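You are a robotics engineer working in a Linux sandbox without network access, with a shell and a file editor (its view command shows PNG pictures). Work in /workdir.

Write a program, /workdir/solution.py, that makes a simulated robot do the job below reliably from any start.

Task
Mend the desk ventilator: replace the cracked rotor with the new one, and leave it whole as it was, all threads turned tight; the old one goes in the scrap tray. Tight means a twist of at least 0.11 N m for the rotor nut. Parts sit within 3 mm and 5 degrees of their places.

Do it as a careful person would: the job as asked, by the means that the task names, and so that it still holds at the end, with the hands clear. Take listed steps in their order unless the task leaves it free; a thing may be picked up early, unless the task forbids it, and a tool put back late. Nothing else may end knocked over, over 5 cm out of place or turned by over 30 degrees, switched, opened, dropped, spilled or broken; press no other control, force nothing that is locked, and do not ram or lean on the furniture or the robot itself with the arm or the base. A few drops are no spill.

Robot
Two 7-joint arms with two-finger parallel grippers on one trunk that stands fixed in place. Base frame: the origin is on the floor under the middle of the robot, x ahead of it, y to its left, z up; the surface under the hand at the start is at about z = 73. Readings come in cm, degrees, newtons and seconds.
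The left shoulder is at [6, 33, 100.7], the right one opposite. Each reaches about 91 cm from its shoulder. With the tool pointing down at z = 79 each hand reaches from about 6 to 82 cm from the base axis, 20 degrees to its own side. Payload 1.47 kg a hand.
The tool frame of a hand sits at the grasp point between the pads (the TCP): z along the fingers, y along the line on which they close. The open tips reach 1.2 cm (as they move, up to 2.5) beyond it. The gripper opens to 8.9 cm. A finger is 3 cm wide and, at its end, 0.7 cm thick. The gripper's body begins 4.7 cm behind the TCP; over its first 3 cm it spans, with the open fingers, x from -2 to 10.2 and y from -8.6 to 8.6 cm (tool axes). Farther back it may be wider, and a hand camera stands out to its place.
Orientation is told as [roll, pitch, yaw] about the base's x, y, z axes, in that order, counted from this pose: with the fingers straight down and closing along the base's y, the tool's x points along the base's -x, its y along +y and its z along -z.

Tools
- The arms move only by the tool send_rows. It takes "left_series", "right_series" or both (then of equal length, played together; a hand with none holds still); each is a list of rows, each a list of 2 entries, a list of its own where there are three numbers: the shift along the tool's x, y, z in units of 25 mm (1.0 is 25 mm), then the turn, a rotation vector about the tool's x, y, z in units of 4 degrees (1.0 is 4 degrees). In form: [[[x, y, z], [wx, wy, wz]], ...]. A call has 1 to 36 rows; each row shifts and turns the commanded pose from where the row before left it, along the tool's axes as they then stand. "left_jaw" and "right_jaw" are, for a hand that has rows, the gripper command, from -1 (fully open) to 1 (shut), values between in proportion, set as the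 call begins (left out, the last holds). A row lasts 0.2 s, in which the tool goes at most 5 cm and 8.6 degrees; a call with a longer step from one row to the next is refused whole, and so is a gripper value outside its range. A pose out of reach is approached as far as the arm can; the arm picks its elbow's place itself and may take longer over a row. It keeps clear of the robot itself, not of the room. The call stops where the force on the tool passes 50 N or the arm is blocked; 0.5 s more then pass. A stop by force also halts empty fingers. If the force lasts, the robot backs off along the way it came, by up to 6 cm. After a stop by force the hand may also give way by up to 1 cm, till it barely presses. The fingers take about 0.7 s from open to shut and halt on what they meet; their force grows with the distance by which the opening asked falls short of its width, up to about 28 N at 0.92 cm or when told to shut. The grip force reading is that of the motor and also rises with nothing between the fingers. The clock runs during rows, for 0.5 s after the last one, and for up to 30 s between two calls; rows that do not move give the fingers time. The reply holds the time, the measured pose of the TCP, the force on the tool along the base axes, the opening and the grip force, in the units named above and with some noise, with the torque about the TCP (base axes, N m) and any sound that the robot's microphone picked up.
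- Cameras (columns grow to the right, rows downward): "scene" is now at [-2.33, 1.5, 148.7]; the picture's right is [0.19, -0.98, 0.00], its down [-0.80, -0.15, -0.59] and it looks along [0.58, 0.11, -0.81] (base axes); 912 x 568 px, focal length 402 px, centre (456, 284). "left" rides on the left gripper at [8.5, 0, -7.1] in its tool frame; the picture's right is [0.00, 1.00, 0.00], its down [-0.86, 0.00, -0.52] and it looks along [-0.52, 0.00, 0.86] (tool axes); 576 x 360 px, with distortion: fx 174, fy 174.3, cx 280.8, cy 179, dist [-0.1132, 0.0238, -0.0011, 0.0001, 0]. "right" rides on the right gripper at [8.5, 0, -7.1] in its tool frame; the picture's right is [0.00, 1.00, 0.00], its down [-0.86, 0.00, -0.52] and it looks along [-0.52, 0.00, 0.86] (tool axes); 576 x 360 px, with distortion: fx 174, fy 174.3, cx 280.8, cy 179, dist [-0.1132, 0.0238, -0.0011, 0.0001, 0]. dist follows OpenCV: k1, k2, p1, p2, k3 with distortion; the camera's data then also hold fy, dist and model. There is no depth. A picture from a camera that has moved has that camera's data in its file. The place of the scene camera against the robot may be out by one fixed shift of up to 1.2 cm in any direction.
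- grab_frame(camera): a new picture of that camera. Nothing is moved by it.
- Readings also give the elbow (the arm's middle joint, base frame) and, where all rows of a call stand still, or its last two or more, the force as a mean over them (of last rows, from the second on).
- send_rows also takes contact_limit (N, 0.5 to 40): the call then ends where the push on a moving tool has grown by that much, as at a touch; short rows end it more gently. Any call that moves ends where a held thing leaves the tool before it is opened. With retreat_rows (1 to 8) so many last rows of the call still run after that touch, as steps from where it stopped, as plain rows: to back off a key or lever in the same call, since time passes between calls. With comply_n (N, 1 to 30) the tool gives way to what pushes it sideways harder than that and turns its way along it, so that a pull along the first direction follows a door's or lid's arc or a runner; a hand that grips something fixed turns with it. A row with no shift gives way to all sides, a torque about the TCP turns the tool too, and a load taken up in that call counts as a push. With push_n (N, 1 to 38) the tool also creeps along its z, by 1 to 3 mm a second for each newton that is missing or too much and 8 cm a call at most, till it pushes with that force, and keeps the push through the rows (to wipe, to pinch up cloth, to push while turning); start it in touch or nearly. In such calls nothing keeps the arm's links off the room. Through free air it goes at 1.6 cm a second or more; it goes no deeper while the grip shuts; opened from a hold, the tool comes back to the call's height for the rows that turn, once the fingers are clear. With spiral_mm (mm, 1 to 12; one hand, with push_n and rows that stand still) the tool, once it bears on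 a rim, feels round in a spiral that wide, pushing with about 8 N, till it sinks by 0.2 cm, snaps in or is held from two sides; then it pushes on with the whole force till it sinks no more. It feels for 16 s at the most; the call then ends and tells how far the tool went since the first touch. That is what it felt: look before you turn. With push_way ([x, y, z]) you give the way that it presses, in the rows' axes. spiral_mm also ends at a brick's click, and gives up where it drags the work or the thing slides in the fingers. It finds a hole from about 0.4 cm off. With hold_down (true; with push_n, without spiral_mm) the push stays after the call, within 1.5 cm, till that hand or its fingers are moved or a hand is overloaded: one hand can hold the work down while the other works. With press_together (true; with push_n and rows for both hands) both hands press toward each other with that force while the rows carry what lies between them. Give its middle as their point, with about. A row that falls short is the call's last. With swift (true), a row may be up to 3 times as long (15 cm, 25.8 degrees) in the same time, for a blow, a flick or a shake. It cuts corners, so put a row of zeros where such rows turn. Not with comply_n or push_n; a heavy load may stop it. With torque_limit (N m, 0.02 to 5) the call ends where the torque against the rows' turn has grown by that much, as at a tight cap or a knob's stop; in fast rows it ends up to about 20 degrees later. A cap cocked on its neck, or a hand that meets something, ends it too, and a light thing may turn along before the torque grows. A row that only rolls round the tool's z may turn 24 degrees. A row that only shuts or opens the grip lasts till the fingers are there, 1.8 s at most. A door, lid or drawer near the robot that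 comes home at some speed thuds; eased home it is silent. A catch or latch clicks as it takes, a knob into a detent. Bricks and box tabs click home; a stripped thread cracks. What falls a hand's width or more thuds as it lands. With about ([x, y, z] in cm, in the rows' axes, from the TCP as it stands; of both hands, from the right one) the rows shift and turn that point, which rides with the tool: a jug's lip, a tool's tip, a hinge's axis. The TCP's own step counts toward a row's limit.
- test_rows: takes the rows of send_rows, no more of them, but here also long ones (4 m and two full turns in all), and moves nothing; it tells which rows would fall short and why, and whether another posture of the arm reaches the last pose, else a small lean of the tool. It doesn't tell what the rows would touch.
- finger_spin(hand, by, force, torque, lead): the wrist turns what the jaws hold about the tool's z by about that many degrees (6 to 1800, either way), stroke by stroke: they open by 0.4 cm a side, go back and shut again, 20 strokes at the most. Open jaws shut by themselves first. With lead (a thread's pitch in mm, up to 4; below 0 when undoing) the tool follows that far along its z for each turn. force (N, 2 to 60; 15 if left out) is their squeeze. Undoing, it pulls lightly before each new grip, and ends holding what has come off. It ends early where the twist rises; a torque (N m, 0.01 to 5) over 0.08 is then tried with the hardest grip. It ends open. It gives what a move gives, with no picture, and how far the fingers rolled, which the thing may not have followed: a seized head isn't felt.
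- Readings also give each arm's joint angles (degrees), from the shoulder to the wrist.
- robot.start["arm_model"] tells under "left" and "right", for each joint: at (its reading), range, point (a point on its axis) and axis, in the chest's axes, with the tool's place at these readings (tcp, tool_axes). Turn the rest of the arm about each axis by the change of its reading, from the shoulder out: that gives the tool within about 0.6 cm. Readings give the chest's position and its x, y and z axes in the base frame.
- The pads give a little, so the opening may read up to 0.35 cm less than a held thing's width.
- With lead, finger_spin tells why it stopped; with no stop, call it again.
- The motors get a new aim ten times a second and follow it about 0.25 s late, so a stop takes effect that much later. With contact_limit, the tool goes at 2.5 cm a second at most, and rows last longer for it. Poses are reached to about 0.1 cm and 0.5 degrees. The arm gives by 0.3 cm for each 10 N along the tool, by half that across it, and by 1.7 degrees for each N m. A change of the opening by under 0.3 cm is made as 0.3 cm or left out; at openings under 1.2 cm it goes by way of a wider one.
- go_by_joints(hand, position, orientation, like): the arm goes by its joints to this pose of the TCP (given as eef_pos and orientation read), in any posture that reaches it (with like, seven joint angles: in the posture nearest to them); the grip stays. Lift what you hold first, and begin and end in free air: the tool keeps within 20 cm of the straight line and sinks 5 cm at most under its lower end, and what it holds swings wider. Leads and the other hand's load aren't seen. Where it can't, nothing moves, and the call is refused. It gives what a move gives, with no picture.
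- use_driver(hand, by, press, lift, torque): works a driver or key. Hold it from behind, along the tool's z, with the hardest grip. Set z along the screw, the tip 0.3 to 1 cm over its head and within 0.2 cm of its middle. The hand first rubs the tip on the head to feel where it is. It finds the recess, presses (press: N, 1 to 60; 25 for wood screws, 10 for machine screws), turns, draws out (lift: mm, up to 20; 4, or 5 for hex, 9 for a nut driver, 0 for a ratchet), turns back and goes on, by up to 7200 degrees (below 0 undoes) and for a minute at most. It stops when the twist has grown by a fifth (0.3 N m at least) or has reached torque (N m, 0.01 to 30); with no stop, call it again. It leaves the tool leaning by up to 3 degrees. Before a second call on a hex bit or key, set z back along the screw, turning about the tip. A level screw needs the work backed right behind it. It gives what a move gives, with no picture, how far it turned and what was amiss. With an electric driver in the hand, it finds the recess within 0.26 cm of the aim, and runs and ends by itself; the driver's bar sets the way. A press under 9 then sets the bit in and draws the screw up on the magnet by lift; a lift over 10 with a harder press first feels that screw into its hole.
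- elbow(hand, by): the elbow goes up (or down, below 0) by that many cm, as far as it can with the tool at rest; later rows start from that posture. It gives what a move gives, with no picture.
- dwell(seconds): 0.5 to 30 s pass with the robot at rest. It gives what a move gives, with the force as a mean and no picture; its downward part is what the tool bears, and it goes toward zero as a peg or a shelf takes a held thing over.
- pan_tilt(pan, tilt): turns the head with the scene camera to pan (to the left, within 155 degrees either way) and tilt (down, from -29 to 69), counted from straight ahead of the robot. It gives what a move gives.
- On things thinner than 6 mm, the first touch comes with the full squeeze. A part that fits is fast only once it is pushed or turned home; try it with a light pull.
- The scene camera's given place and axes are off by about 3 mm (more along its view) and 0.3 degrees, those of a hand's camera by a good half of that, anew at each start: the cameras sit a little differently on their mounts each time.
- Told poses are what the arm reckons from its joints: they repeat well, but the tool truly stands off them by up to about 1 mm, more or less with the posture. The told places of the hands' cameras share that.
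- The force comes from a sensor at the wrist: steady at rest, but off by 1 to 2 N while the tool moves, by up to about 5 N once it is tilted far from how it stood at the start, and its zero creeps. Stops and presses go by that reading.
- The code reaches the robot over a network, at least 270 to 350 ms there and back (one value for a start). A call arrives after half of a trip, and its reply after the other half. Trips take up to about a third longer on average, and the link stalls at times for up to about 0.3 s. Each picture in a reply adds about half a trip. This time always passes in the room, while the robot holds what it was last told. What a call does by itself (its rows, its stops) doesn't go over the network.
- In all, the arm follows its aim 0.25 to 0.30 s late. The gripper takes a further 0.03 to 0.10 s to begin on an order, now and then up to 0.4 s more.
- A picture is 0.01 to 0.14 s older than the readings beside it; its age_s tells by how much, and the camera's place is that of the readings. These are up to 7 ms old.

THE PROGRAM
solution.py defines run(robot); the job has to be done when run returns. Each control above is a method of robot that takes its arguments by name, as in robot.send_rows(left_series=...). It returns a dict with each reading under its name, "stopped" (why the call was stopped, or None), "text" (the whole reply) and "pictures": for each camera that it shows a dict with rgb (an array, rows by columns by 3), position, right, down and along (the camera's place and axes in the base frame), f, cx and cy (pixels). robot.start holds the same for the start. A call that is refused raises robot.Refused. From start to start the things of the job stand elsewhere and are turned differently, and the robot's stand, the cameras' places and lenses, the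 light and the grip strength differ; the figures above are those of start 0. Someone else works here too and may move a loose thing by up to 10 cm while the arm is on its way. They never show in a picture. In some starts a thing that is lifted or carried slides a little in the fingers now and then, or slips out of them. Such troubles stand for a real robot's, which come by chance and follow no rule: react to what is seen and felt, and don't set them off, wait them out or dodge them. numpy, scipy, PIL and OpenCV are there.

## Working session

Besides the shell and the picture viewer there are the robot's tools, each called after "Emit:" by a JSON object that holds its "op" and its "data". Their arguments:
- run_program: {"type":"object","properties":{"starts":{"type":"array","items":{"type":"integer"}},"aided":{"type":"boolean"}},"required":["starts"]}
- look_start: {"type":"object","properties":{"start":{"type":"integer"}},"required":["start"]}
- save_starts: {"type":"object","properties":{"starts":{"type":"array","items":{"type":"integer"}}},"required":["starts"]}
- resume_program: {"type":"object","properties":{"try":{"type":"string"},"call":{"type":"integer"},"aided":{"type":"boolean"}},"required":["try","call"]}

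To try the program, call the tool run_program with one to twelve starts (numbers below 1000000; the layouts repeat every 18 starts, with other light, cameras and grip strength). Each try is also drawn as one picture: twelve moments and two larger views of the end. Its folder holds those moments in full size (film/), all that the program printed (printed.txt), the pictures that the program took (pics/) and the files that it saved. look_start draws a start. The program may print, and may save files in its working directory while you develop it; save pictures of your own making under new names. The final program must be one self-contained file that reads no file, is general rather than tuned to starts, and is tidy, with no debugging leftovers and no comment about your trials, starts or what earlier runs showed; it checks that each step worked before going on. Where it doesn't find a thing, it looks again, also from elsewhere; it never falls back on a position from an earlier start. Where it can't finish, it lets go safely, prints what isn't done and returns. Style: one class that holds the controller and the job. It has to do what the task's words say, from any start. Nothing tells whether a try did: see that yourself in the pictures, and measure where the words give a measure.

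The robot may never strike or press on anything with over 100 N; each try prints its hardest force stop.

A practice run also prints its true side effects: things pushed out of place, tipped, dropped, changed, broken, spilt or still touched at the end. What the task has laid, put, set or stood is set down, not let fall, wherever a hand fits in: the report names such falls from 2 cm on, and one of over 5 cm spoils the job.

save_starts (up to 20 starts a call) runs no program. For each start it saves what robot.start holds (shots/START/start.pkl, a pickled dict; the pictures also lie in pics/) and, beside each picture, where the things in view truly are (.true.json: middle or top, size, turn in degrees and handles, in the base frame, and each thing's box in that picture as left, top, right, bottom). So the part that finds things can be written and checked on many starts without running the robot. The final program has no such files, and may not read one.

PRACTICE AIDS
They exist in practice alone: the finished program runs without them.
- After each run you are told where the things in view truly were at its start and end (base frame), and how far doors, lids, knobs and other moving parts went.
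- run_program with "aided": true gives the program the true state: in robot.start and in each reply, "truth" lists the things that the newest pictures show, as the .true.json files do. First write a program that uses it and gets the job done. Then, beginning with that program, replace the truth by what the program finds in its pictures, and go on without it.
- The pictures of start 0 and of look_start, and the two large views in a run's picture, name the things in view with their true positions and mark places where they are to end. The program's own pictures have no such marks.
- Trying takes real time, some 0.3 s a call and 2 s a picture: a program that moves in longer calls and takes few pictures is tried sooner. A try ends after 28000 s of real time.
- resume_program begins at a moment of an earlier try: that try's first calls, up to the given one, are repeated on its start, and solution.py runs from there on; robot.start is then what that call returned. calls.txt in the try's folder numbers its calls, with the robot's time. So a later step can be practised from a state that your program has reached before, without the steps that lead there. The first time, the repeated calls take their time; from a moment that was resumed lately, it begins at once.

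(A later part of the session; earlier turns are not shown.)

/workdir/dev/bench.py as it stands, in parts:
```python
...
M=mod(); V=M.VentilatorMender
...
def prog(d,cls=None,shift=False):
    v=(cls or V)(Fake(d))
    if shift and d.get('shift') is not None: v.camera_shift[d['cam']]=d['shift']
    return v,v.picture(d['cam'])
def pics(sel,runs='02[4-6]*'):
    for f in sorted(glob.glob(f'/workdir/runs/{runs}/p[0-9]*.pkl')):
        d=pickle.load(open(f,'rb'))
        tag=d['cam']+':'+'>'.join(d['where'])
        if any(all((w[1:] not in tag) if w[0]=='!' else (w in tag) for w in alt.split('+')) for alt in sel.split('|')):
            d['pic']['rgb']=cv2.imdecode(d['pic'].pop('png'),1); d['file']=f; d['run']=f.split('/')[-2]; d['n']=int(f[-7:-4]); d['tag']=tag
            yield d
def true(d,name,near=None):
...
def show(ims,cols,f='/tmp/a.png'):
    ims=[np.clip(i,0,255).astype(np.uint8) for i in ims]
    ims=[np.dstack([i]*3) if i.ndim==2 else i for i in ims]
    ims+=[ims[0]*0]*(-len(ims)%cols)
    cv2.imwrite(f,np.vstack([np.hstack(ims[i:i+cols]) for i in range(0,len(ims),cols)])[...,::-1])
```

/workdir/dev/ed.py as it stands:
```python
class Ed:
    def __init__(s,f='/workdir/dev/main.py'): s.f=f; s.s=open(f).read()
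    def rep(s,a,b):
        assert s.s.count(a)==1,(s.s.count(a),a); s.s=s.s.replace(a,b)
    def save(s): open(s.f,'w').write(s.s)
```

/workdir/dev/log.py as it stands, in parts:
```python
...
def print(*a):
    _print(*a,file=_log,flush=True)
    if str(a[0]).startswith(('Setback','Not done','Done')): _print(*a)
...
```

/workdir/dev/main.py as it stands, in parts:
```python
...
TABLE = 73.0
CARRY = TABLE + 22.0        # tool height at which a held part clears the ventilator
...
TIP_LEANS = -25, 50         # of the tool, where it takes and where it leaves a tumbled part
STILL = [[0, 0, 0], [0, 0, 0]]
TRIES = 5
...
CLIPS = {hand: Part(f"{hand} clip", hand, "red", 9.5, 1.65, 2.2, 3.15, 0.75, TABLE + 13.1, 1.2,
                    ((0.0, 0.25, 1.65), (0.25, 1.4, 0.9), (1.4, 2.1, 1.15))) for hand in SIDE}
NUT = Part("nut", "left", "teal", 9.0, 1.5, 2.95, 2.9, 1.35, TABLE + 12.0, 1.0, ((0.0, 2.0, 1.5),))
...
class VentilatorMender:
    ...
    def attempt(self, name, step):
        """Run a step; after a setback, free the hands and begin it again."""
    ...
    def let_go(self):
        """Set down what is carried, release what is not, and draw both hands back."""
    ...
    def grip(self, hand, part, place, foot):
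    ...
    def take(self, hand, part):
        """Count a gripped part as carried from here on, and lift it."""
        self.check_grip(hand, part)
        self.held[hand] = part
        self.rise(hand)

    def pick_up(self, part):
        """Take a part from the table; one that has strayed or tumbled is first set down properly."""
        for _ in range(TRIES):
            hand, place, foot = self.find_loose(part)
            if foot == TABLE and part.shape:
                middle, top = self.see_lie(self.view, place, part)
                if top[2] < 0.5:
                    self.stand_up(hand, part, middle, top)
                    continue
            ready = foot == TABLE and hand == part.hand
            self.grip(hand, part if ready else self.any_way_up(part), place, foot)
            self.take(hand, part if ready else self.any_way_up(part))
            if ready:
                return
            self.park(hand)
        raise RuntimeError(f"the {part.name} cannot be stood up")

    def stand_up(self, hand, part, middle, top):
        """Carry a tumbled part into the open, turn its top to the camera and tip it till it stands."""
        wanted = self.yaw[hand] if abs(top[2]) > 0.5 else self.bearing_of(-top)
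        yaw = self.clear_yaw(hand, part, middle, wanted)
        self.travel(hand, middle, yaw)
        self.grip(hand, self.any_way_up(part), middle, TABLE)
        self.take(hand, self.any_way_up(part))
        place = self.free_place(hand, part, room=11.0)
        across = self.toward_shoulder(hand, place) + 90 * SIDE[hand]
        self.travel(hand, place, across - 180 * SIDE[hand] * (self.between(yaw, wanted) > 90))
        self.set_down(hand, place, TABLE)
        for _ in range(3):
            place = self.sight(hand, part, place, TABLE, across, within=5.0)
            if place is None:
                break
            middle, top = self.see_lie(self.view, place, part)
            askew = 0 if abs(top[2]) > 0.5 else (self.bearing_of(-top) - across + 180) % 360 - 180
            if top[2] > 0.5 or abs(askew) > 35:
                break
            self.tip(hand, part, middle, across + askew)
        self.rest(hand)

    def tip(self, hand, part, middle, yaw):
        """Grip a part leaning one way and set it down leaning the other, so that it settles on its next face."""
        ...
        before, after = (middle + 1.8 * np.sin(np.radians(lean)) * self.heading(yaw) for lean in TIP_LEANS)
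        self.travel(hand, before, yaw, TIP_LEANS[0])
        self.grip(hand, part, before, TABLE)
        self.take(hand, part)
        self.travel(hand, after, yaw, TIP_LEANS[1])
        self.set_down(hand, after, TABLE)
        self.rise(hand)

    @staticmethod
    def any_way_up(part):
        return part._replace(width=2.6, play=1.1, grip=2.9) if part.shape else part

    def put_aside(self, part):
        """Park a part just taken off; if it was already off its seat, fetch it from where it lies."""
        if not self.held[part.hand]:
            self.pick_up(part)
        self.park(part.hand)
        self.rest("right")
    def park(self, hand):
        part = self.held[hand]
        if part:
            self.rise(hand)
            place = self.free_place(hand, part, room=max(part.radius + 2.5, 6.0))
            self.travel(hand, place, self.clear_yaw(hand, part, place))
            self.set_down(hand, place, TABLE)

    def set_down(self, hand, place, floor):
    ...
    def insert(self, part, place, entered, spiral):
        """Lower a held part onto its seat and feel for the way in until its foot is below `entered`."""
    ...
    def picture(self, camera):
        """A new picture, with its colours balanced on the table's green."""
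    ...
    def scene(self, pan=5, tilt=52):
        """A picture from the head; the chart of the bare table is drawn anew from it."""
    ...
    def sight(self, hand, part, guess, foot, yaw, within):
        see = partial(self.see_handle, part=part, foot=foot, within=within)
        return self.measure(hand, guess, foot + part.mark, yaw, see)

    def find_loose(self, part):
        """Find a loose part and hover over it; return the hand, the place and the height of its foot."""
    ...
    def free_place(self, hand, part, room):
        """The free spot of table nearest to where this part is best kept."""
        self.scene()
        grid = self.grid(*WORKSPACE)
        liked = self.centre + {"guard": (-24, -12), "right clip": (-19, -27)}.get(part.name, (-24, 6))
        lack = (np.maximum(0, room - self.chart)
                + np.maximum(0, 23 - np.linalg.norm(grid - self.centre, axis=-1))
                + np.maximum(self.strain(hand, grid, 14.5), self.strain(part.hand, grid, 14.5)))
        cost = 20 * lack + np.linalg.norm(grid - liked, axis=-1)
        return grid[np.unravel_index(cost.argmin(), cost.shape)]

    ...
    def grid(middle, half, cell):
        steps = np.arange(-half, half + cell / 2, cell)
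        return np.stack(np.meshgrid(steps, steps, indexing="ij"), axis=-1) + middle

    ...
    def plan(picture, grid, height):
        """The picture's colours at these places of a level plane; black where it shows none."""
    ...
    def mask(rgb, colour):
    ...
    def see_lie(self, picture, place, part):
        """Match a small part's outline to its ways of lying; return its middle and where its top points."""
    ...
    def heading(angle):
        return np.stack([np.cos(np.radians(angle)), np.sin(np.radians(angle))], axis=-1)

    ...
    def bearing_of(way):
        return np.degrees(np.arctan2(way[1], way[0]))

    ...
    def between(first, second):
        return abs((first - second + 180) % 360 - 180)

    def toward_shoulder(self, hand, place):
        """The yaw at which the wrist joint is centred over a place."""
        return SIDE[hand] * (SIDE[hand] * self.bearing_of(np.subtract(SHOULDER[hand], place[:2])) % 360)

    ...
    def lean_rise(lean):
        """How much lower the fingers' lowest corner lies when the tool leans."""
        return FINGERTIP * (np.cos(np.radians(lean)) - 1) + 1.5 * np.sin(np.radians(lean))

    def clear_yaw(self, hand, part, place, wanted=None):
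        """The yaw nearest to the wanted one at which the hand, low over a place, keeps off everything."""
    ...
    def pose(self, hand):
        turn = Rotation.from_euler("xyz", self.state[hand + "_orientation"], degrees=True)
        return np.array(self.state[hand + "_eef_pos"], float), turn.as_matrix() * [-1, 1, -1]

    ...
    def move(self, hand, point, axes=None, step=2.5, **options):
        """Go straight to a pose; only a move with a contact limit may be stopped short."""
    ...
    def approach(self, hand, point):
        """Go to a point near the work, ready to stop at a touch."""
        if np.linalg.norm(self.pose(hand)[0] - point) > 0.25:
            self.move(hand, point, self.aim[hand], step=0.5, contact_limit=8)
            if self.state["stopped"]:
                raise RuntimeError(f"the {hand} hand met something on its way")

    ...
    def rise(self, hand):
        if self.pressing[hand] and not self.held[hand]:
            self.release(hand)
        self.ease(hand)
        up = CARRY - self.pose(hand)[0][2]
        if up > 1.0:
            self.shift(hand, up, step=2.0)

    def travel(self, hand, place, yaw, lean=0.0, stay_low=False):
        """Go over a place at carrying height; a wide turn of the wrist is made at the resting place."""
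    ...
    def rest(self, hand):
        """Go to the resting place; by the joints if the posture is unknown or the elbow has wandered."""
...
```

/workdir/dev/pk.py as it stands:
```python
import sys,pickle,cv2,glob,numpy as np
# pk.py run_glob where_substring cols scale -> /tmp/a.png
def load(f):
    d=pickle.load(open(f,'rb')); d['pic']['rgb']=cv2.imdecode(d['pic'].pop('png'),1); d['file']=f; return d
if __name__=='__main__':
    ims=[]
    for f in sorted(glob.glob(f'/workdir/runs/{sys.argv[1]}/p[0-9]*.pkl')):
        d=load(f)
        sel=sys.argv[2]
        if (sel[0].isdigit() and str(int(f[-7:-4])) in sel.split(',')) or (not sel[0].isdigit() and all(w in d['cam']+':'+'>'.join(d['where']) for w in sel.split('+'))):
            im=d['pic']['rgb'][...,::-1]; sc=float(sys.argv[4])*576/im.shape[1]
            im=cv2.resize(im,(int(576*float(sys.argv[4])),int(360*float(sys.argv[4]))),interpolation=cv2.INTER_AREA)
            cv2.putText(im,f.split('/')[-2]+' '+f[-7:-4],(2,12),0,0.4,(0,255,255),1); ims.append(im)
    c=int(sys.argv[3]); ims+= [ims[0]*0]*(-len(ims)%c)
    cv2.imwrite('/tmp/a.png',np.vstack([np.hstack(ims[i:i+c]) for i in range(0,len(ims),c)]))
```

View /workdir/runs/029_start1/film.png

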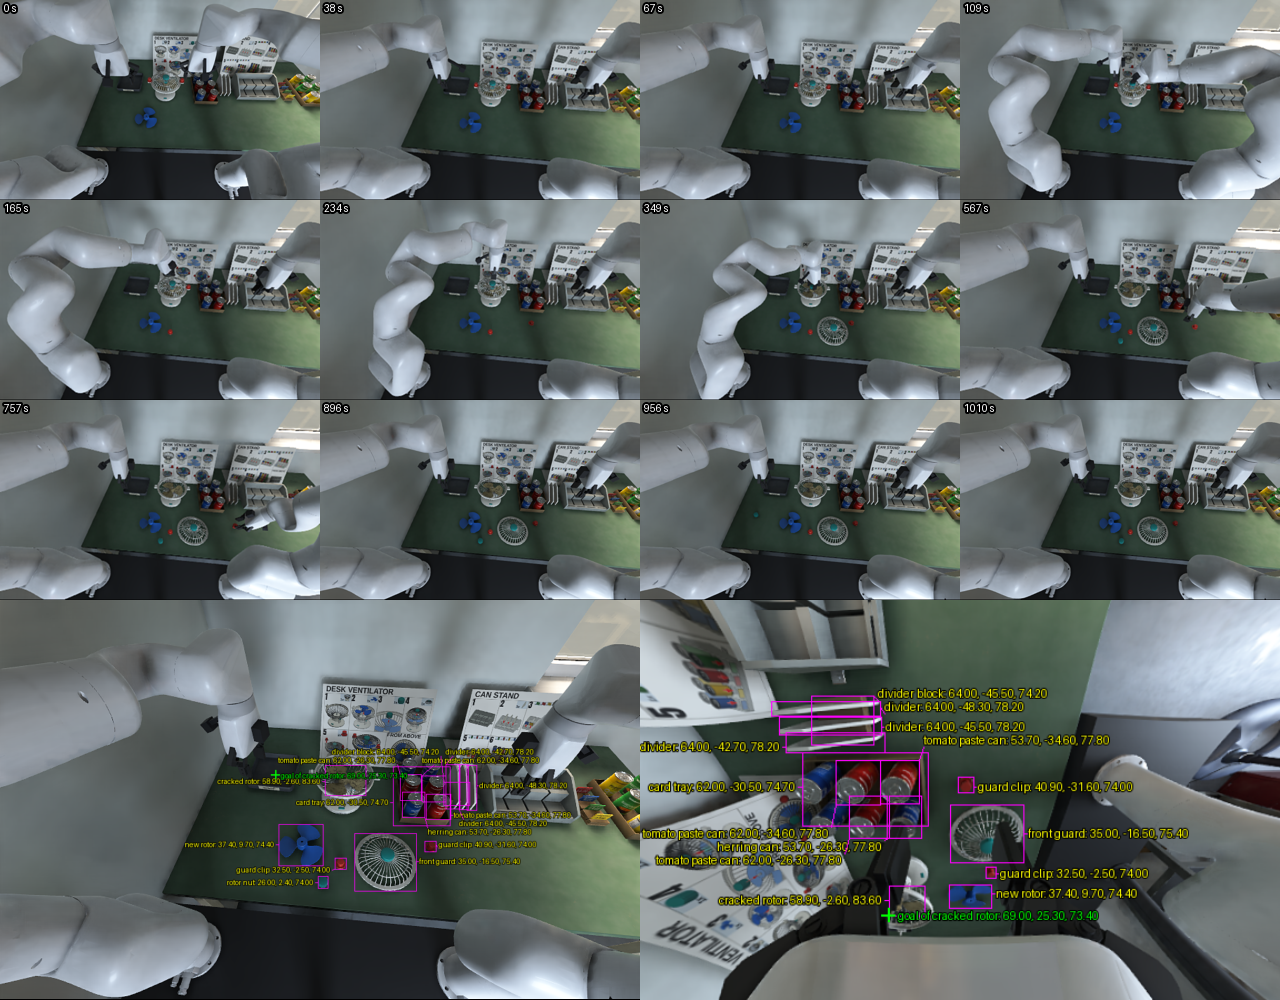

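```bash
cd /workdir; cat > dev/e21.py <<'EOF'
import sys; sys.path.insert(0,'/workdir/dev')
from ed import Ed
e=Ed()
a=e.s.index('    def pick_up(self, part):'); b=e.s.index('    @staticmethod\n    def any_way_up')
e.s=e.s[:a]+'''    def pick_up(self, part):
        """Take a part from the table; one that has strayed or tumbled is first set down properly."""
        sought = part
        for _ in range(8):
            hand, place, foot = self.find_loose(sought)
            middle, top = self.see_lie(self.view, place, part) if part.shape and foot == TABLE else (place, UP)
            sought = part if top[2] > 0.5 else part._replace(hand="right")
            if top[2] < 0.5:
                self.move_tumbled(hand, sought, middle, top)
                continue
            ready = foot == TABLE and hand == part.hand
            self.grip(hand, part if ready else self.any_way_up(part), place, foot)
            self.take(hand, part if ready else self.any_way_up(part))
            if ready:
                return
            self.park(hand)
        raise RuntimeError(f"the {part.name} cannot be stood up")

    def move_tumbled(self, hand, part, middle, top):
        """The left hand passes a tumbled part on; the right one, which has room to lean, stands it up."""
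        wanted = self.yaw[hand] if abs(top[2]) > 0.5 else self.bearing_of(-top)
        yaw = self.clear_yaw(hand, part, middle, wanted)
        self.travel(hand, middle, yaw)
        self.grip(hand, self.any_way_up(part), middle, TABLE)
        self.take(hand, self.any_way_up(part))
        if hand == "left":
            self.park(hand)
            return
        place = self.free_place(hand, part, room=11.0)
        across = self.toward_shoulder(hand, place) - 80
        self.travel(hand, place, across + 180 * (self.between(yaw, wanted) > 90))
        self.set_down(hand, place, TABLE)
        for _ in range(3):
            place = self.sight(hand, part, place, TABLE, across, within=5.0)
            if place is None:
                break
            middle, top = self.see_lie(self.view, place, part)
            askew = 0 if abs(top[2]) > 0.5 else (self.bearing_of(-top) - across + 180) % 360 - 180
            if top[2] > 0.5 or abs(askew) > 25:
                break
            self.tip(hand, part, middle, across + askew)
        self.rest(hand)

    def tip(self, hand, part, middle, yaw):
        """Grip a part leaning one way and set it down leaning the other, so that it settles on its next face."""
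        part = self.any_way_up(part)
        part = part._replace(grip=part.grip + self.lean_rise(-TIP_LEANS[0]))
        before, after = (middle + 2.0 * np.sin(np.radians(lean)) * self.heading(yaw) for lean in TIP_LEANS)
        self.travel(hand, before, yaw, TIP_LEANS[0])
        self.grip(hand, part, before, TABLE)
        self.take(hand, part)
        self.travel(hand, after, yaw, TIP_LEANS[1])
        self.set_down(hand, after, TABLE)
        self.rise(hand)

'''+e.s[b:]
e.rep('STILL = [[','UP = 0, 0, 1\nSTILL = [[')
e.rep('''        liked = self.centre + {"guard": (-24, -12), "right clip": (-19, -27)}.get(part.name, (-24, 6))
''','''        liked = self.centre + ((-24, -12) if part.name == "guard" else {"left": (-24, 6), "right": (-19, -27)}[part.hand])
''')
e.rep('''                + np.maximum(0, 23 - np.linalg.norm(grid - self.centre, axis=-1))
''','''                + np.maximum(0, 23 - np.linalg.norm(grid - self.centre, axis=-1))
                + np.maximum(0, grid[..., 1] - self.centre[1] - 28)
''')
e.save()
EOF
python3 dev/e21.py
cat > dev/drop3.py <<'EOF'

class Drops(Logged):
    def samples(s, hand, part, place, yaw):
        p0=s.pose(hand)[0]; v=s.view
        s.approach(hand,(*(place+8.0*s.heading(yaw)),p0[2]+1)); s.picture(hand)
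        s.move(hand,(*(place+8.0*s.heading(yaw)),CARRY)); s.picture(hand)
        s.view=v
    def run(s):
        s.centre=np.array([58.9,-2.0]); s.bearing=90.; s.camera_shift['left'][:2]=(-0.34,0.14)
        s.places={'nut':np.array([26,3.1]),'left clip':np.array([32.5,-2.5]),'right clip':np.array([40.9,-29.]),'guard':np.array([35,-16.5])}
        s.let_go()
        part=NUT._replace(hand='right'); h='right'; tips=3
        def drop():
            s.pick_up(part)
            place=s.free_place(h,part,11.0); across=s.toward_shoulder(h,place)-80
            s.travel(h,place,across); s.set_down(h,place,TABLE)
            for i in range(tips+1):
                place=s.sight(h,part,place,TABLE,across,5.0)
                m,top=s.see_lie(s.view,place,part)
                s.samples(h,part,place,across)
                if i<tips: s.tip(h,part,place,across)
            print('Setback: tipped',part.name)
        try: drop()
        except Exception as t: print('Setback',t)
        s.let_go()
        s.attempt('recover',lambda:(s.pick_up(NUT),s.park('left'))); s.let_go()
        s.scene()
Main=Drops
EOF
cat dev/main.py dev/log.py dev/drop3.py > solution.py; python3 -c "import solution"
python3 - <<'EOF'
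import cv2,numpy as np,glob
ims=[]
for s in range(18):
    f=glob.glob(f'/workdir/shots/{s}/pics/*scene.png')[0]
    im=cv2.resize(cv2.imread(f),(456,284),interpolation=cv2.INTER_AREA); cv2.putText(im,str(s),(3,15),0,0.6,(0,255,255),2); ims.append(im)
cv2.imwrite('/tmp/a.png',np.vstack([np.hstack(ims[i:i+3]) for i in range(0,18,3)]))
EOF
```

```text
(no output)
```

Emit:
{"op": "resume_program", "data": {"try": "026_start1", "call": 147, "aided": true}}

```text
start 1: the program ran to its end; ended at 699 s after 83 calls; force stops 0; side effects: none; picture: runs/030_start1/film.png
truly, at the start (base frame, cm): new rotor middle [37.4, 9.7, 74.4], turned -137.0 degrees; front guard middle [59.0, -2.0, 87.9], turned -90.0 degrees; rotor nut middle [59.0, -2.0, 86.0], turned -90.0 degrees; guard clip middle [59.0, 8.8, 87.2], turned -90.0 degrees; guard clip middle [59.0, -12.8, 87.2], turned -90.0 degrees; cracked rotor middle [59.0, -2.6, 83.6], turned -90.0 degrees; scrap top [69.0, 25.3, 73.4], turned -92.0 degrees; herring can middle [53.7, -26.3, 77.8], turned -56.0 degrees; desk ventilator middle [59.0, -2.0, 80.1], turned -90.0 degrees; tomato paste can middle [62.0, -26.3, 77.8], turned -100.0 degrees; tomato paste can middle [53.7, -34.6, 77.8], turned -73.0 degrees; tomato paste can middle [62.0, -34.6, 77.8], turned -88.0 degrees; card tray middle [62.0, -30.5, 74.7], turned -90.0 degrees; herring can middle [70.3, -26.3, 77.8], turned -140.0 degrees; herring can middle [70.3, -34.6, 77.8], turned -139.0 degrees; divider middle [64.0, -42.7, 78.2], turned -90.0 degrees
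truly, at the end (base frame, cm): new rotor middle [37.4, 9.7, 74.4], turned -137.0 degrees; front guard middle [35.0, -16.5, 75.4], turned -134.0 degrees; rotor nut middle [26.0, 2.3, 74.0], turned 5.0 degrees; guard clip middle [32.5, -2.5, 74.0], turned -135.0 degrees; guard clip middle [40.9, -29.0, 74.0], turned -89.0 degrees; cracked rotor middle [58.9, -2.6, 83.6], turned -89.0 degrees; scrap top [69.0, 25.3, 73.4], turned -92.0 degrees; tomato paste can middle [53.7, -34.6, 77.8], turned -73.0 degrees; herring can middle [53.7, -26.3, 77.8], turned -56.0 degrees; tomato paste can middle [62.0, -34.6, 77.8], turned -88.0 degrees; divider middle [64.0, -42.7, 78.2], turned -90.0 degrees; divider middle [64.0, -45.5, 78.2], turned -90.0 degrees; divider middle [64.0, -48.3, 78.2], turned -90.0 degrees; tomato paste can middle [62.0, -26.3, 77.8], turned -100.0 degrees; divider block middle [64.0, -45.5, 74.2], turned 0.0 degrees; card tray middle [62.0, -30.5, 74.7], turned -90.0 degrees
Setback the nut is not in the fingers
```

View /tmp/a.png

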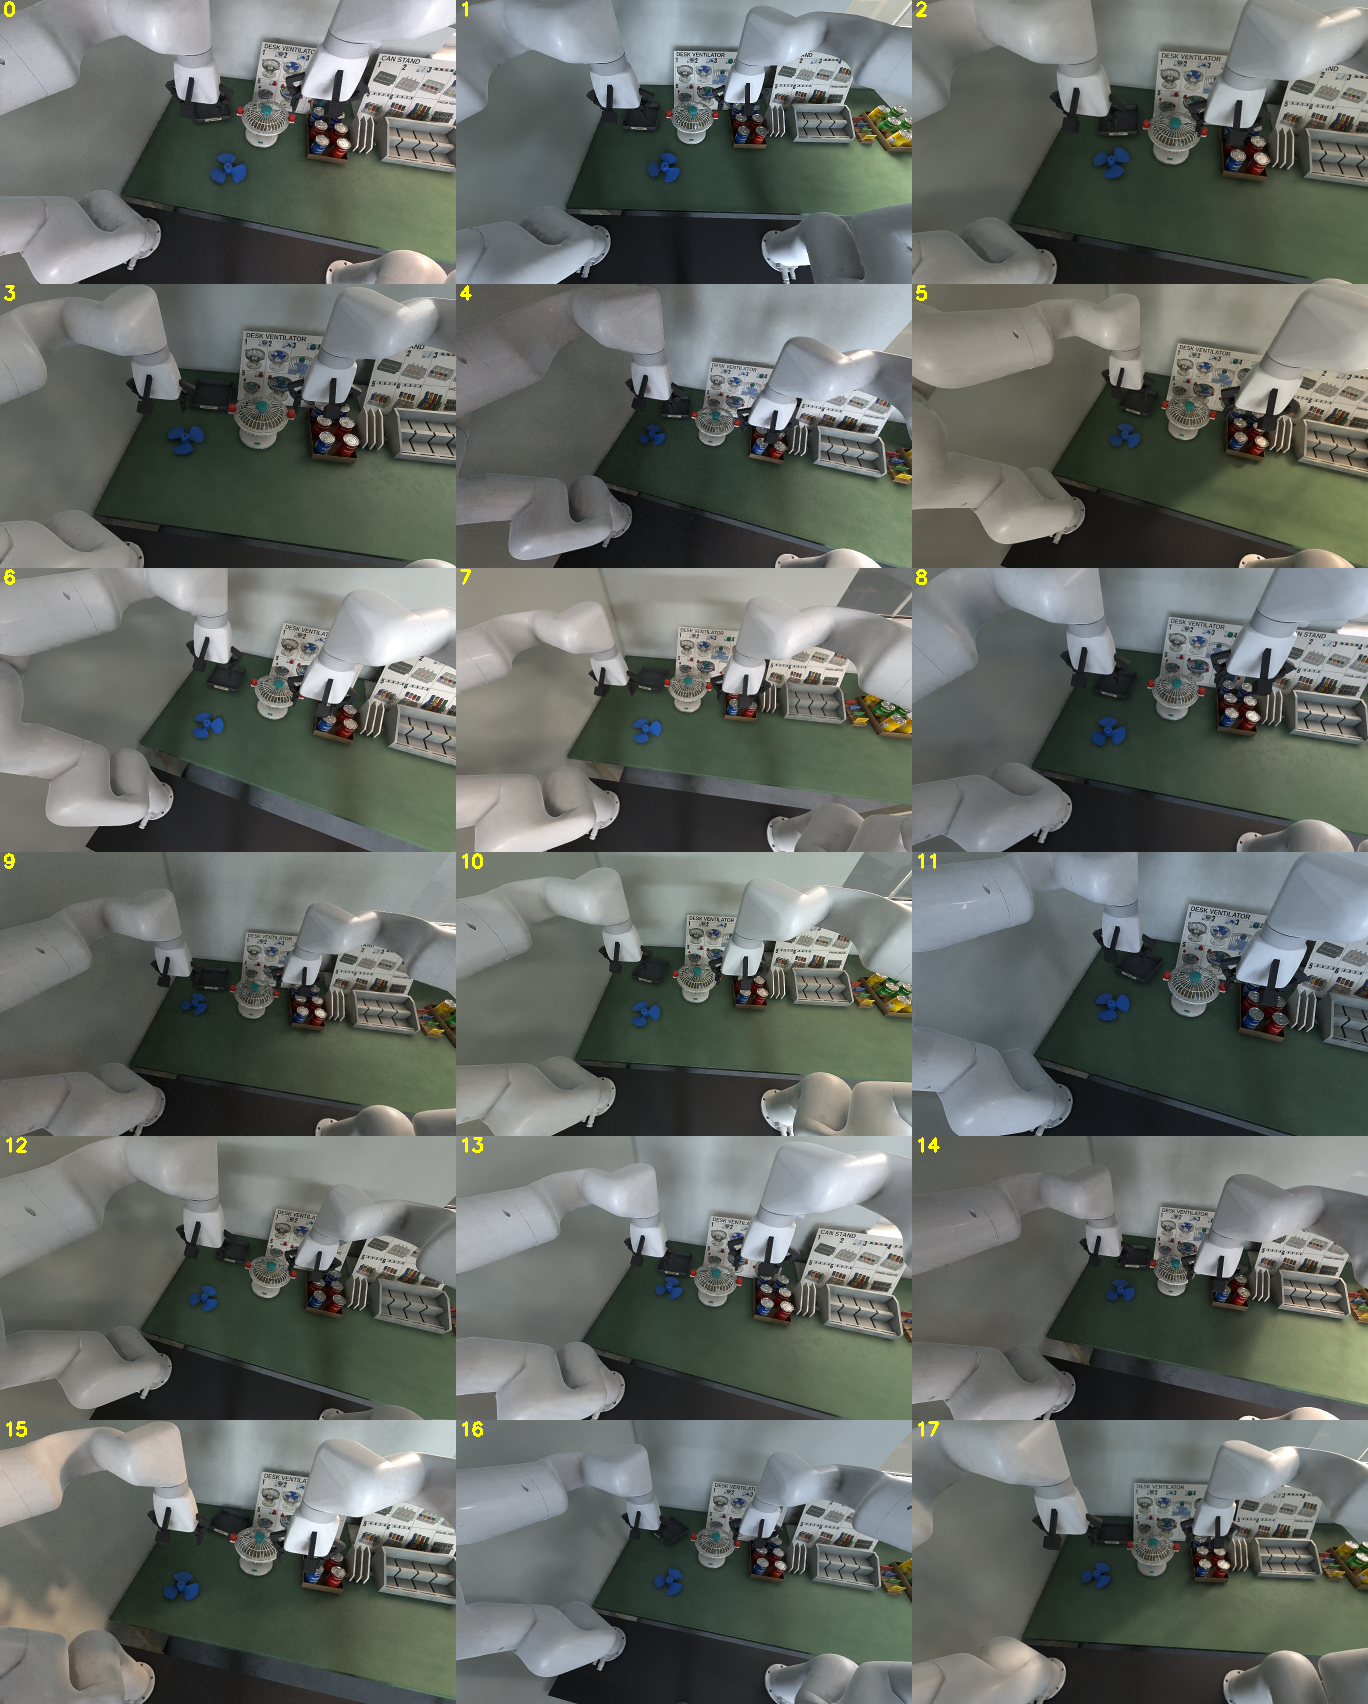

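```bash
cd /workdir; head -60 runs/030_start1/log.txt | cut -c1-250
```

```text
#1 512.8 let_go>rest>swing l  p=[44.03,22.07,104.05] o=[-0.1,-0.1,-90.1] F=[0.0,0.7,-0.3] Tz=0.0 gap=6.0 J=[15,-16,1,121,0,75,106] 
#2 514.1 pick_up>find_loose>look_around>scene l  p=[44.02,22.02,104.04] o=[-0.1,0.0,-90.1] F=[0.0,0.3,0.1] Tz=0.0 gap=6.0 J=[15,-16,1,121,0,75,106] 
#3 PIC 1 scene pick_up>find_loose>look_around>scene
      CLIP [32.5, -2.5, 74.0] 0
      CLIP [40.9, -29.0, 74.0] 0
#4 517.0 pick_up>find_loose>sight>measure>travel>swing r  p=[44.03,-42.02,104.0] o=[0.0,0.0,150.2] F=[-0.7,0.1,0.2] Tz=0.01 gap=3.72 J=[-13,-17,0,122,0,75,16] 
#5 522.1 pick_up>find_loose>sight>measure>travel r  p=[25.6,3.11,97.05] o=[0.0,0.0,150.1] F=[-0.5,-0.2,-0.1] Tz=0.0 gap=3.72 J=[4,-19,53,128,17,65,78] 
#6 523.6 pick_up>find_loose>sight>measure>jaw r  p=[25.61,3.09,97.05] o=[0.0,0.0,149.9] F=[-0.5,-0.6,-0.1] Tz=0.01 gap=6.04 J=[4,-19,53,128,17,65,78] 
#7 530.3 pick_up>find_loose>sight>measure>approach r  p=[25.65,3.04,82.47] o=[0.0,0.0,149.8] F=[-0.3,0.0,0.5] Tz=0.0 gap=6.04 J=[-1,6,62,140,-8,38,98] 
#8 PIC 2 right pick_up>find_loose>sight>measure
      LIE nut [25.96  3.18] [0. 0. 1.] true ([26.0, 3.1, 74.0], 0, -132.0)
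#9 532.3 pick_up>grip>jaw r  p=[25.65,3.06,82.5] o=[0.0,0.0,149.9] F=[-0.3,-0.1,0.3] Tz=0.01 gap=4.92 J=[-1,6,62,140,-8,38,98] 
#10 535.0 pick_up>grip>settle>approach r  p=[25.98,3.16,78.37] o=[0.0,0.0,149.9] F=[-0.5,0.2,-0.4] Tz=0.01 gap=4.92 J=[7,16,52,140,-23,33,108] 
#11 536.9 pick_up>grip r  p=[25.99,3.21,75.96] o=[0.0,0.0,149.8] F=[-0.6,-0.3,-0.2] Tz=0.01 gap=4.92 J=[10,20,48,139,-31,30,114] 
#12 538.5 pick_up>grip>jaw r  p=[25.98,3.18,75.97] o=[0.0,0.0,149.9] F=[-0.6,-0.2,0.0] Tz=0.01 gap=2.92 J=[10,20,48,139,-31,30,114] 
#13 541.5 pick_up>take>rise>shift r  p=[25.95,3.14,94.99] o=[0.0,0.0,149.9] F=[-0.6,0.3,-0.1] Tz=0.0 gap=2.92 J=[0,-18,57,130,18,62,77] inhand [0.15,-0.04,1.99] tilt 0 
#14 PIC 3 scene free_place>scene
      CHANGED rotor nut [26.0, 3.1, 74.0] -132.0 -> [26.1, 3.1, 93.0] -133.0 0
#15 544.4 travel r  p=[26.56,19.62,94.92] o=[-0.1,0.1,168.6] F=[-0.7,0.2,0.1] Tz=0.0 gap=2.92 J=[21,32,60,94,-29,71,99] inhand [0.14,-0.0,2.02] tilt 0 
#16 546.3 set_down r  p=[26.46,19.44,83.97] o=[-0.2,0.1,168.5] F=[-0.3,0.1,0.0] Tz=0.0 gap=2.92 J=[24,39,53,102,-37,58,104] inhand [0.14,0.02,1.97] tilt 0 
#17 549.8 set_down r  p=[26.46,19.4,77.79] o=[-0.1,0.1,168.5] F=[-0.6,0.0,0.3] Tz=0.0 gap=2.92 J=[28,44,48,104,-41,51,106] inhand [0.13,-0.02,1.99] tilt 0 
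#18 553.2 set_down>touch r  p=[26.53,19.43,75.96] o=[-0.1,0.1,168.5] F=[-1.0,0.2,0.3] Tz=0.0 gap=2.92 J=[29,46,46,104,-42,49,107] inhand [0.07,0.02,1.96] tilt 0 ['TOUCH']
#19 554.5 set_down>release>jaw r  p=[26.53,19.42,75.96] o=[-0.1,0.1,168.5] F=[-0.8,0.2,-0.1] Tz=0.01 gap=4.51 J=[29,46,46,104,-42,49,107] 
#20 556.0 set_down>release>shift r  p=[26.44,19.4,78.95] o=[-0.2,0.1,168.5] F=[-0.3,0.2,0.2] Tz=0.0 gap=4.51 J=[28,42,48,104,-40,52,105] 
#21 558.5 sight>measure>travel r  p=[26.59,19.5,95.08] o=[0.2,-0.2,169.0] F=[-0.7,0.1,0.1] Tz=-0.01 gap=4.51 J=[23,30,58,94,-27,71,97] 
#22 559.8 sight>measure>jaw r  p=[26.6,19.51,95.05] o=[0.2,-0.2,169.0] F=[-0.8,0.1,0.1] Tz=0.0 gap=6.04 J=[23,30,58,94,-27,71,97] 
#23 565.7 sight>measure>approach r  p=[26.6,19.53,82.51] o=[0.2,0.0,168.7] F=[-0.5,-0.1,-0.1] Tz=-0.01 gap=6.04 J=[26,40,51,102,-37,56,103] 
#24 PIC 4 right sight>measure
      CHANGED rotor nut [26.1, 3.1, 93.0] -133.0 -> [26.6, 19.4, 74.0] -114.0 0
      LIE nut [26.56 19.5 ] [0. 0. 1.] true ([26.6, 19.4, 74.0], 0, -114.0)
#25 570.6 samples>approach r  p=[18.72,21.18,83.53] o=[-0.3,0.0,168.7] F=[-1.1,-0.3,0.4] Tz=0.0 gap=6.04 J=[32,37,52,105,-35,56,111] 
#26 PIC 5 right samples
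#27 573.2 samples r  p=[18.74,21.06,94.96] o=[-0.3,-0.1,168.7] F=[-1.0,0.0,0.1] Tz=0.0 gap=6.04 J=[28,29,60,97,-27,69,106] 
#28 PIC 6 right samples
#29 576.3 tip>travel r  p=[26.91,19.37,95.01] o=[0.0,-23.4,168.5] F=[-0.6,0.3,0.3] Tz=0.01 gap=6.04 J=[13,41,64,89,-14,74,87] ['right hand out of reach,approached as far as the arm can: row 4 (row 4: the arm would meet the other arm; sho']
#30 578.4 tip>grip>jaw r  p=[27.02,19.36,95.03] o=[0.0,-23.4,168.5] F=[-0.7,0.5,0.5] Tz=0.02 gap=5.24 J=[13,41,64,89,-14,74,87] 
#31 580.9 tip>grip>settle>approach r  p=[27.01,19.38,93.45] o=[0.1,-23.9,168.4] F=[-0.3,0.0,0.6] Tz=0.0 gap=5.24 J=[8,79,100,86,-57,93,110] ['right hand out of reach,approached as far as the arm can: row 4 (row 4: the arm would meet the other arm; sh
#32 582.0 tip>grip>settle r  p=[27.01,19.38,93.46] o=[0.1,-23.8,168.4] F=[-0.4,0.1,0.6] Tz=0.0 gap=5.24 J=[8,79,100,86,-57,93,110] ['right hand out of reach,approached as far as the arm can: row 1 (row 1: the arm would meet the other arm; sho']
#33 583.0 tip>grip>settle r  p=[27.01,19.38,93.46] o=[0.1,-23.8,168.4] F=[-0.4,0.0,0.6] Tz=0.0 gap=5.24 J=[8,79,100,86,-57,93,110] ['right hand out of reach,approached as far as the arm can: row 1 (row 1: the arm would meet the other arm; sho']
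#34 584.1 tip>grip r  p=[27.01,19.38,93.46] o=[0.1,-23.8,168.4] F=[-0.4,0.0,0.7] Tz=-0.01 gap=5.24 J=[8,79,100,86,-57,93,110] ['right hand out of reach,approached as far as the arm can: row 1 (row 1: the arm would meet the other arm; sho']
#35 585.7 tip>grip>jaw r  p=[27.01,19.38,93.46] o=[0.1,-23.8,168.4] F=[-0.3,0.0,0.7] Tz=0.0 gap=0.0 J=[8,79,100,86,-57,93,110] 
Setback the nut is not in the fingers
#36 587.2 let_go>withdraw>release>jaw r  p=[27.01,19.38,93.46] o=[0.1,-23.8,168.4] F=[-0.3,0.0,0.7] Tz=-0.01 gap=1.6 J=[8,79,100,86,-57,93,110] 
#37 588.7 let_go>withdraw>release>shift r  p=[27.03,19.34,96.5] o=[0.0,-23.8,168.4] F=[-0.4,-0.3,0.5] Tz=-0.02 gap=1.6 J=[9,76,102,84,-54,95,110] 
#38 592.0 let_go>rest>swing r  p=[43.98,-42.07,103.98] o=[0.0,-0.1,90.1] F=[-0.3,0.2,-0.1] Tz=0.0 gap=1.6 J=[-15,-17,1,122,0,75,76] 
#39 PIC 7 scene pick_up>find_loose>look_around>scene
#40 598.7 pick_up>find_loose>sight>measure>travel r  p=[26.33,19.44,96.98] o=[0.0,0.3,135.0] F=[-0.2,-0.6,0.4] Tz=0.0 gap=1.6 J=[29,25,48,93,-20,71,127] 
#41 600.2 pick_up>find_loose>sight>measure>jaw r  p=[26.28,19.41,96.96] o=[-0.1,0.3,135.0] F=[-0.6,-0.5,0.3] Tz=0.01 gap=6.04 J=[29,25,48,93,-20,71,127] 
#42 606.9 pick_up>find_loose>sight>measure>approach r  p=[26.27,19.47,82.78] o=[0.1,-0.3,135.0] F=[-0.7,0.0,0.1] Tz=0.0 gap=6.04 J=[32,35,42,104,-28,53,132] 
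#43 PIC 8 right pick_up>find_loose>sight>measure
      LIE nut [26.63 19.5 ] [0. 0. 1.] true ([26.6, 19.4, 74.0], 0, -114.0)
#44 608.9 pick_up>grip>jaw r  p=[26.27,19.46,82.78] o=[0.1,-0.4,135.0] F=[-0.8,0.0,0.1] Tz=0.0 gap=5.24 J=[32,34,42,104,-28,53,132] 
#45 611.6 pick_up>grip>settle>approach r  p=[26.65,19.51,78.34] o=[-0.2,0.0,135.0] F=[-1.1,-0.4,0.5] Tz=0.0 gap=5.24 J=[35,39,38,104,-32,48,134] 
#46 613.5 pick_up>grip r  p=[26.51,19.38,75.91] o=[-0.2,0.0,135.0] F=[-0.8,-0.3,0.5] Tz=0.01 gap=5.24 J=[36,41,36,105,-34,45,135] 
#47 615.5 pick_up>grip>jaw r  p=[26.53,19.39,75.96] o=[-0.3,0.0,135.0] F=[-0.6,-0.1,0.4] Tz=0.01 gap=2.95 J=[36,41,36,105,-34,45,135] 
#48 618.5 pick_up>take>rise>shift r  p=[26.57,19.5,94.89] o=[-0.2,0.0,135.0] F=[-0.6,-0.2,0.3] Tz=0.01 gap=2.95 J=[29,26,48,95,-21,68,127] inhand [0.02,-0.01,1.99] tilt 0 
#49 PIC 9 scene pick_up>park>free_place>scene
      CHANGED rotor nut [26.6, 19.4, 74.0] -114.0 -> [26.7, 19.5, 93.0] -114.0 0
#50 621.4 pick_up>park>travel r  p=[26.05,2.49,95.12] o=[0.0,-0.3,149.8] F=[-0.6,-0.4,0.3] Tz=-0.01 gap=2.95 J=[12,-16,46,131,13,61,80] inhand [0.05,-0.03,1.92] tilt 0 
#51 623.3 pick_up>park>set_down r  p=[26.03,2.55,83.87] o=[0.0,0.1,149.8] F=[-0.9,-0.1,0.3] Tz=0.0 gap=2.95 J=[9,0,52,140,-1,40,91] inhand [0.08,0.01,1.97] tilt 0 
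```

```bash
cd /workdir; grep -c "out of reach" runs/02[56]*/log.txt; cat > dev/e22.py <<'EOF'
import sys; sys.path.insert(0,'/workdir/dev')
from ed import Ed
e=Ed()
e.rep('''        """The free spot of table nearest to where this part is best kept."""
''','''        """The free spot of table nearest to where this part is best kept."""
        if self.pose(hand)[0][0] < self.centre[0] - 8.0:
            self.rest(hand)     # from there the arm would hide the table
''')
e.rep('''            if np.linalg.norm(error[:2]) < 0.06:
                break
''','''            if np.linalg.norm(error) > 1.0:
                raise RuntimeError(f"the {hand} hand does not reach its place")
            if np.linalg.norm(error[:2]) < 0.06:
                break
''')
e.save()
EOF
python3 dev/e22.py; cat dev/main.py dev/log.py dev/drop3.py > solution.py; python3 -c "import solution"
```

```text
runs/026_start1/log.txt:0
runs/026_start10/log.txt:0
runs/026_start11/log.txt:0
runs/026_start12/log.txt:0
runs/026_start13/log.txt:0
runs/026_start2/log.txt:0
runs/026_start3/log.txt:0
runs/026_start4/log.txt:0
runs/026_start5/log.txt:0
runs/026_start6/log.txt:0
runs/026_start8/log.txt:0
runs/026_start9/log.txt:0
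```

Emit:
{"op": "resume_program", "data": {"try": "026_start1", "call": 147, "aided": true}}

```text
start 1: the program ran to its end; ended at 1031 s after 220 calls; force stops 0; side effects: none; picture: runs/031_start1/film.png
truly, at the start (base frame, cm): new rotor middle [37.4, 9.7, 74.4], turned -137.0 degrees; front guard middle [59.0, -2.0, 87.9], turned -90.0 degrees; rotor nut middle [59.0, -2.0, 86.0], turned -90.0 degrees; guard clip middle [59.0, 8.8, 87.2], turned -90.0 degrees; guard clip middle [59.0, -12.8, 87.2], turned -90.0 degrees; cracked rotor middle [59.0, -2.6, 83.6], turned -90.0 degrees; scrap top [69.0, 25.3, 73.4], turned -92.0 degrees; herring can middle [53.7, -26.3, 77.8], turned -56.0 degrees; desk ventilator middle [59.0, -2.0, 80.1], turned -90.0 degrees; tomato paste can middle [62.0, -26.3, 77.8], turned -100.0 degrees; tomato paste can middle [53.7, -34.6, 77.8], turned -73.0 degrees; tomato paste can middle [62.0, -34.6, 77.8], turned -88.0 degrees; card tray middle [62.0, -30.5, 74.7], turned -90.0 degrees; herring can middle [70.3, -26.3, 77.8], turned -140.0 degrees; herring can middle [70.3, -34.6, 77.8], turned -139.0 degrees; divider middle [64.0, -42.7, 78.2], turned -90.0 degrees
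truly, at the end (base frame, cm): new rotor middle [37.4, 9.7, 74.4], turned -137.0 degrees; front guard middle [35.0, -16.5, 75.4], turned -134.0 degrees; rotor nut middle [26.0, 2.4, 74.0], turned 32.0 degrees; guard clip middle [32.5, -2.5, 74.0], turned -135.0 degrees; guard clip middle [40.9, -29.0, 74.0], turned -89.0 degrees; cracked rotor middle [58.9, -2.6, 83.6], turned -89.0 degrees; scrap top [69.0, 25.3, 73.4], turned -92.0 degrees; tomato paste can middle [53.7, -34.6, 77.8], turned -73.0 degrees; herring can middle [53.7, -26.3, 77.8], turned -56.0 degrees; tomato paste can middle [62.0, -34.6, 77.8], turned -88.0 degrees; divider middle [64.0, -42.7, 78.2], turned -90.0 degrees; divider middle [64.0, -45.5, 78.2], turned -90.0 degrees; divider middle [64.0, -48.3, 78.2], turned -90.0 degrees; tomato paste can middle [62.0, -26.3, 77.8], turned -100.0 degrees; divider block middle [64.0, -45.5, 74.2], turned 0.0 degrees; card tray middle [62.0, -30.5, 74.7], turned -90.0 degrees
Setback: tipped nut
```

```bash
cd /workdir; grep -n "LIE\|Setback\|stopped\|reach\|leant\|heard\|PIC\|touch " runs/031_start1/log.txt | cut -c1-230
```

```text
3:#3 PIC 1 scene pick_up>find_loose>look_around>scene
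10:#8 PIC 2 right pick_up>find_loose>sight>measure
11:      LIE nut [25.95  3.17] [0. 0. 1.] true ([26.0, 3.1, 74.0], 0, -132.0)
18:#15 PIC 3 scene free_place>scene
23:#19 556.6 set_down>touch r  p=[39.59,-43.51,75.85] o=[0.0,0.2,82.6] F=[-0.2,-0.3,0.0] Tz=0.0 gap=2.92 J=[-16,5,-1,153,0,22,80] inhand [0.08,-0.02,1.85] tilt 0 ['TOUCH']
29:#25 PIC 4 right sight>measure
31:      LIE nut [ 39.64 -43.6 ] [0. 0. 1.] true ([39.6, -43.6, 74.0], 0, 160.0)
33:#27 PIC 5 right samples
35:#29 PIC 6 right samples
46:#40 609.2 tip>set_down>touch r  p=[39.91,-42.12,76.13] o=[0.2,49.8,82.5] F=[-0.1,0.7,-0.6] Tz=0.01 gap=2.92 J=[-16,21,26,141,-65,65,160] inhand [0.2,0.04,2.45] tilt 75 ['TOUCH']
53:#47 PIC 7 right sight>measure
55:      LIE nut [ 39.57 -43.3 ] [0. 0. 1.] true ([39.5, -43.6, 74.5], 90, 172.0)
57:#49 PIC 8 right samples
59:#51 PIC 9 right samples
71:#63 665.6 tip>set_down>touch r  p=[39.81,-41.72,75.75] o=[0.0,49.9,82.5] F=[0.3,0.7,-0.2] Tz=-0.02 gap=2.88 J=[-13,21,24,140,-65,65,161] inhand [0.29,-0.01,1.97] tilt 165 ['TOUCH']
78:#70 PIC 10 right sight>measure
80:      LIE nut [ 39.77 -43.09] [ 0.  0. -1.] true ([39.7, -43.1, 74.0], 180, 166.0)
82:#72 PIC 11 right samples
84:#74 PIC 12 right samples
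94:#84 717.8 tip>set_down>touch r  p=[39.95,-41.59,76.1] o=[0.1,49.7,82.5] F=[0.0,0.6,-0.3] Tz=0.02 gap=2.95 J=[-11,20,22,140,-64,64,160] inhand [0.24,-0.02,2.45] tilt 105 ['TOUCH']
101:#91 PIC 13 right sight>measure
104:#93 PIC 14 right sight>measure
105:      LIE nut [ 39.08 -42.61] [0. 0. 1.] true ([39.1, -42.9, 74.5], 90, 171.0)
107:#95 PIC 15 right samples
109:#97 PIC 16 right samples
110:Setback: tipped nut
112:#99 PIC 17 scene pick_up>find_loose>look_around>scene
115:#102 PIC 18 right pick_up>find_loose>sight>measure
117:#104 PIC 19 right pick_up>find_loose>sight>measure
118:      LIE nut [ 39.02 -42.8 ] [-0.17 -0.98  0.  ] true ([39.1, -42.9, 74.5], 90, 171.0)
126:#112 PIC 20 scene pick_up>move_tumbled>free_place>scene
131:#116 787.9 pick_up>move_tumbled>set_down>touch r  p=[39.61,-43.43,75.88] o=[-0.2,0.4,82.3] F=[-0.1,0.0,0.2] Tz=0.02 gap=2.95 J=[-9,5,-8,154,1,22,80] inhand [0.16,-0.01,1.38] tilt 90 ['TOUCH']
137:#122 PIC 21 right pick_up>move_tumbled>sight>measure
139:      LIE nut [ 39.29 -43.24] [0. 0. 1.] true ([39.3, -43.6, 74.5], 90, 173.0)
142:#125 PIC 22 scene pick_up>find_loose>look_around>scene
145:#128 PIC 23 right pick_up>find_loose>sight>measure
147:#130 PIC 24 right pick_up>find_loose>sight>measure
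148:      LIE nut [ 39.22 -43.45] [-0.17 -0.98  0.  ] true ([39.3, -43.6, 74.5], 90, 173.0)
159:#141 PIC 25 scene pick_up>move_tumbled>free_place>scene
164:#145 854.7 pick_up>move_tumbled>set_down>touch r  p=[39.46,-43.54,75.9] o=[0.1,-0.1,82.1] F=[0.2,-0.4,0.2] Tz=0.02 gap=3.44 J=[-13,5,-4,154,1,22,80] inhand [0.06,-0.05,1.4] tilt 90 ['TOUCH']
170:#151 PIC 26 right pick_up>move_tumbled>sight>measure
172:      LIE nut [ 39.   -43.79] [ 0.17 -0.94 -0.31] true ([39.0, -43.7, 74.5], 90, -166.0)
183:#162 900.2 pick_up>move_tumbled>tip>set_down>touch r  p=[38.72,-42.22,75.73] o=[0.0,49.9,100.1] F=[0.4,0.0,-1.1] Tz=-0.05 gap=3.0 J=[-26,16,34,152,-83,59,162] inhand [0.02,0.0,2.08] tilt 15 ['TOUCH']
190:#169 PIC 27 right pick_up>move_tumbled>sight>measure
192:      LIE nut [ 38.75 -43.6 ] [0. 0. 1.] true ([38.7, -43.6, 74.0], 0, -102.0)
195:#172 PIC 28 scene pick_up>find_loose>look_around>scene
198:#175 PIC 29 right pick_up>find_loose>sight>measure
200:#177 PIC 30 right pick_up>find_loose>sight>measure
201:      LIE nut [ 38.7  -43.52] [0. 0. 1.] true ([38.7, -43.6, 74.0], 0, -102.0)
210:#186 PIC 31 scene pick_up>park>free_place>scene
215:#190 962.0 pick_up>park>set_down>touch r  p=[26.01,2.4,75.97] o=[0.2,-0.1,150.0] F=[-0.4,-0.7,0.6] Tz=0.02 gap=2.92 J=[22,16,36,142,-20,27,105] inhand [0.08,-0.05,1.97] tilt 0 ['TOUCH']
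218:#193 PIC 32 scene pick_up>find_loose>look_around>scene
225:#199 PIC 33 left pick_up>find_loose>sight>measure
227:#201 PIC 34 left pick_up>find_loose>sight>measure
228:      LIE nut [26.03  2.27] [0. 0. 1.] true ([26.1, 2.4, 74.0], 0, -73.0)
235:#208 PIC 35 scene park>free_place>scene
241:#213 1018.6 park>set_down>touch l  p=[26.06,2.47,75.92] o=[0.1,0.0,-104.8] F=[-0.2,0.5,-0.4] Tz=-0.01 gap=2.92 J=[25,8,30,151,-10,23,139] inhand [-0.08,-0.04,1.92] tilt 0 ['TOUCH']
248:#220 PIC 36 scene scene
```

```bash
cd /workdir; cat > dev/t5.py <<'EOF'
import sys; sys.path.insert(0,'/workdir/dev')
from bench import *
rows=[]
sets=[('031_start1',[4,5,6],M.NUT),('031_start1',[7,8,9],M.NUT),('031_start1',[10,11,12],M.NUT),('031_start1',[14,15,16],M.NUT)]
ds={(d['run'],d['n']):d for d in pics(':','0[23][91]*')}
s29=[k[1] for k,d in ds.items() if k[0]=='029_start1' and 'samples' in d['where']]
print(s29)
for n in s29[::2]: sets.append(('029_start1',[n-1,n,n+1],M.CLIPS['right'] if ds[('029_start1',n)]['cam']=='right' else M.NUT))
ims=[]
for run,ns,part in sets:
    for n in ns:
        d=ds[(run,n)]; v,p=prog(d)
        c,t=true(d,'rotor nut' if part is M.NUT else 'guard clip',v.pose(d['cam'])[0])
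        g=v.grid(c[:2],3.5,0.035); im=v.plan(p,g,73+part.mark)
        m=v.mask(v.plan(p,g,73+part.mark),part.colour)
        ims+= [im*1.8, m*255.]
show(ims,6)
EOF
python3 dev/t5.py
```

```text
[5, 6, 9, 10, 13, 14, 32, 33]
```

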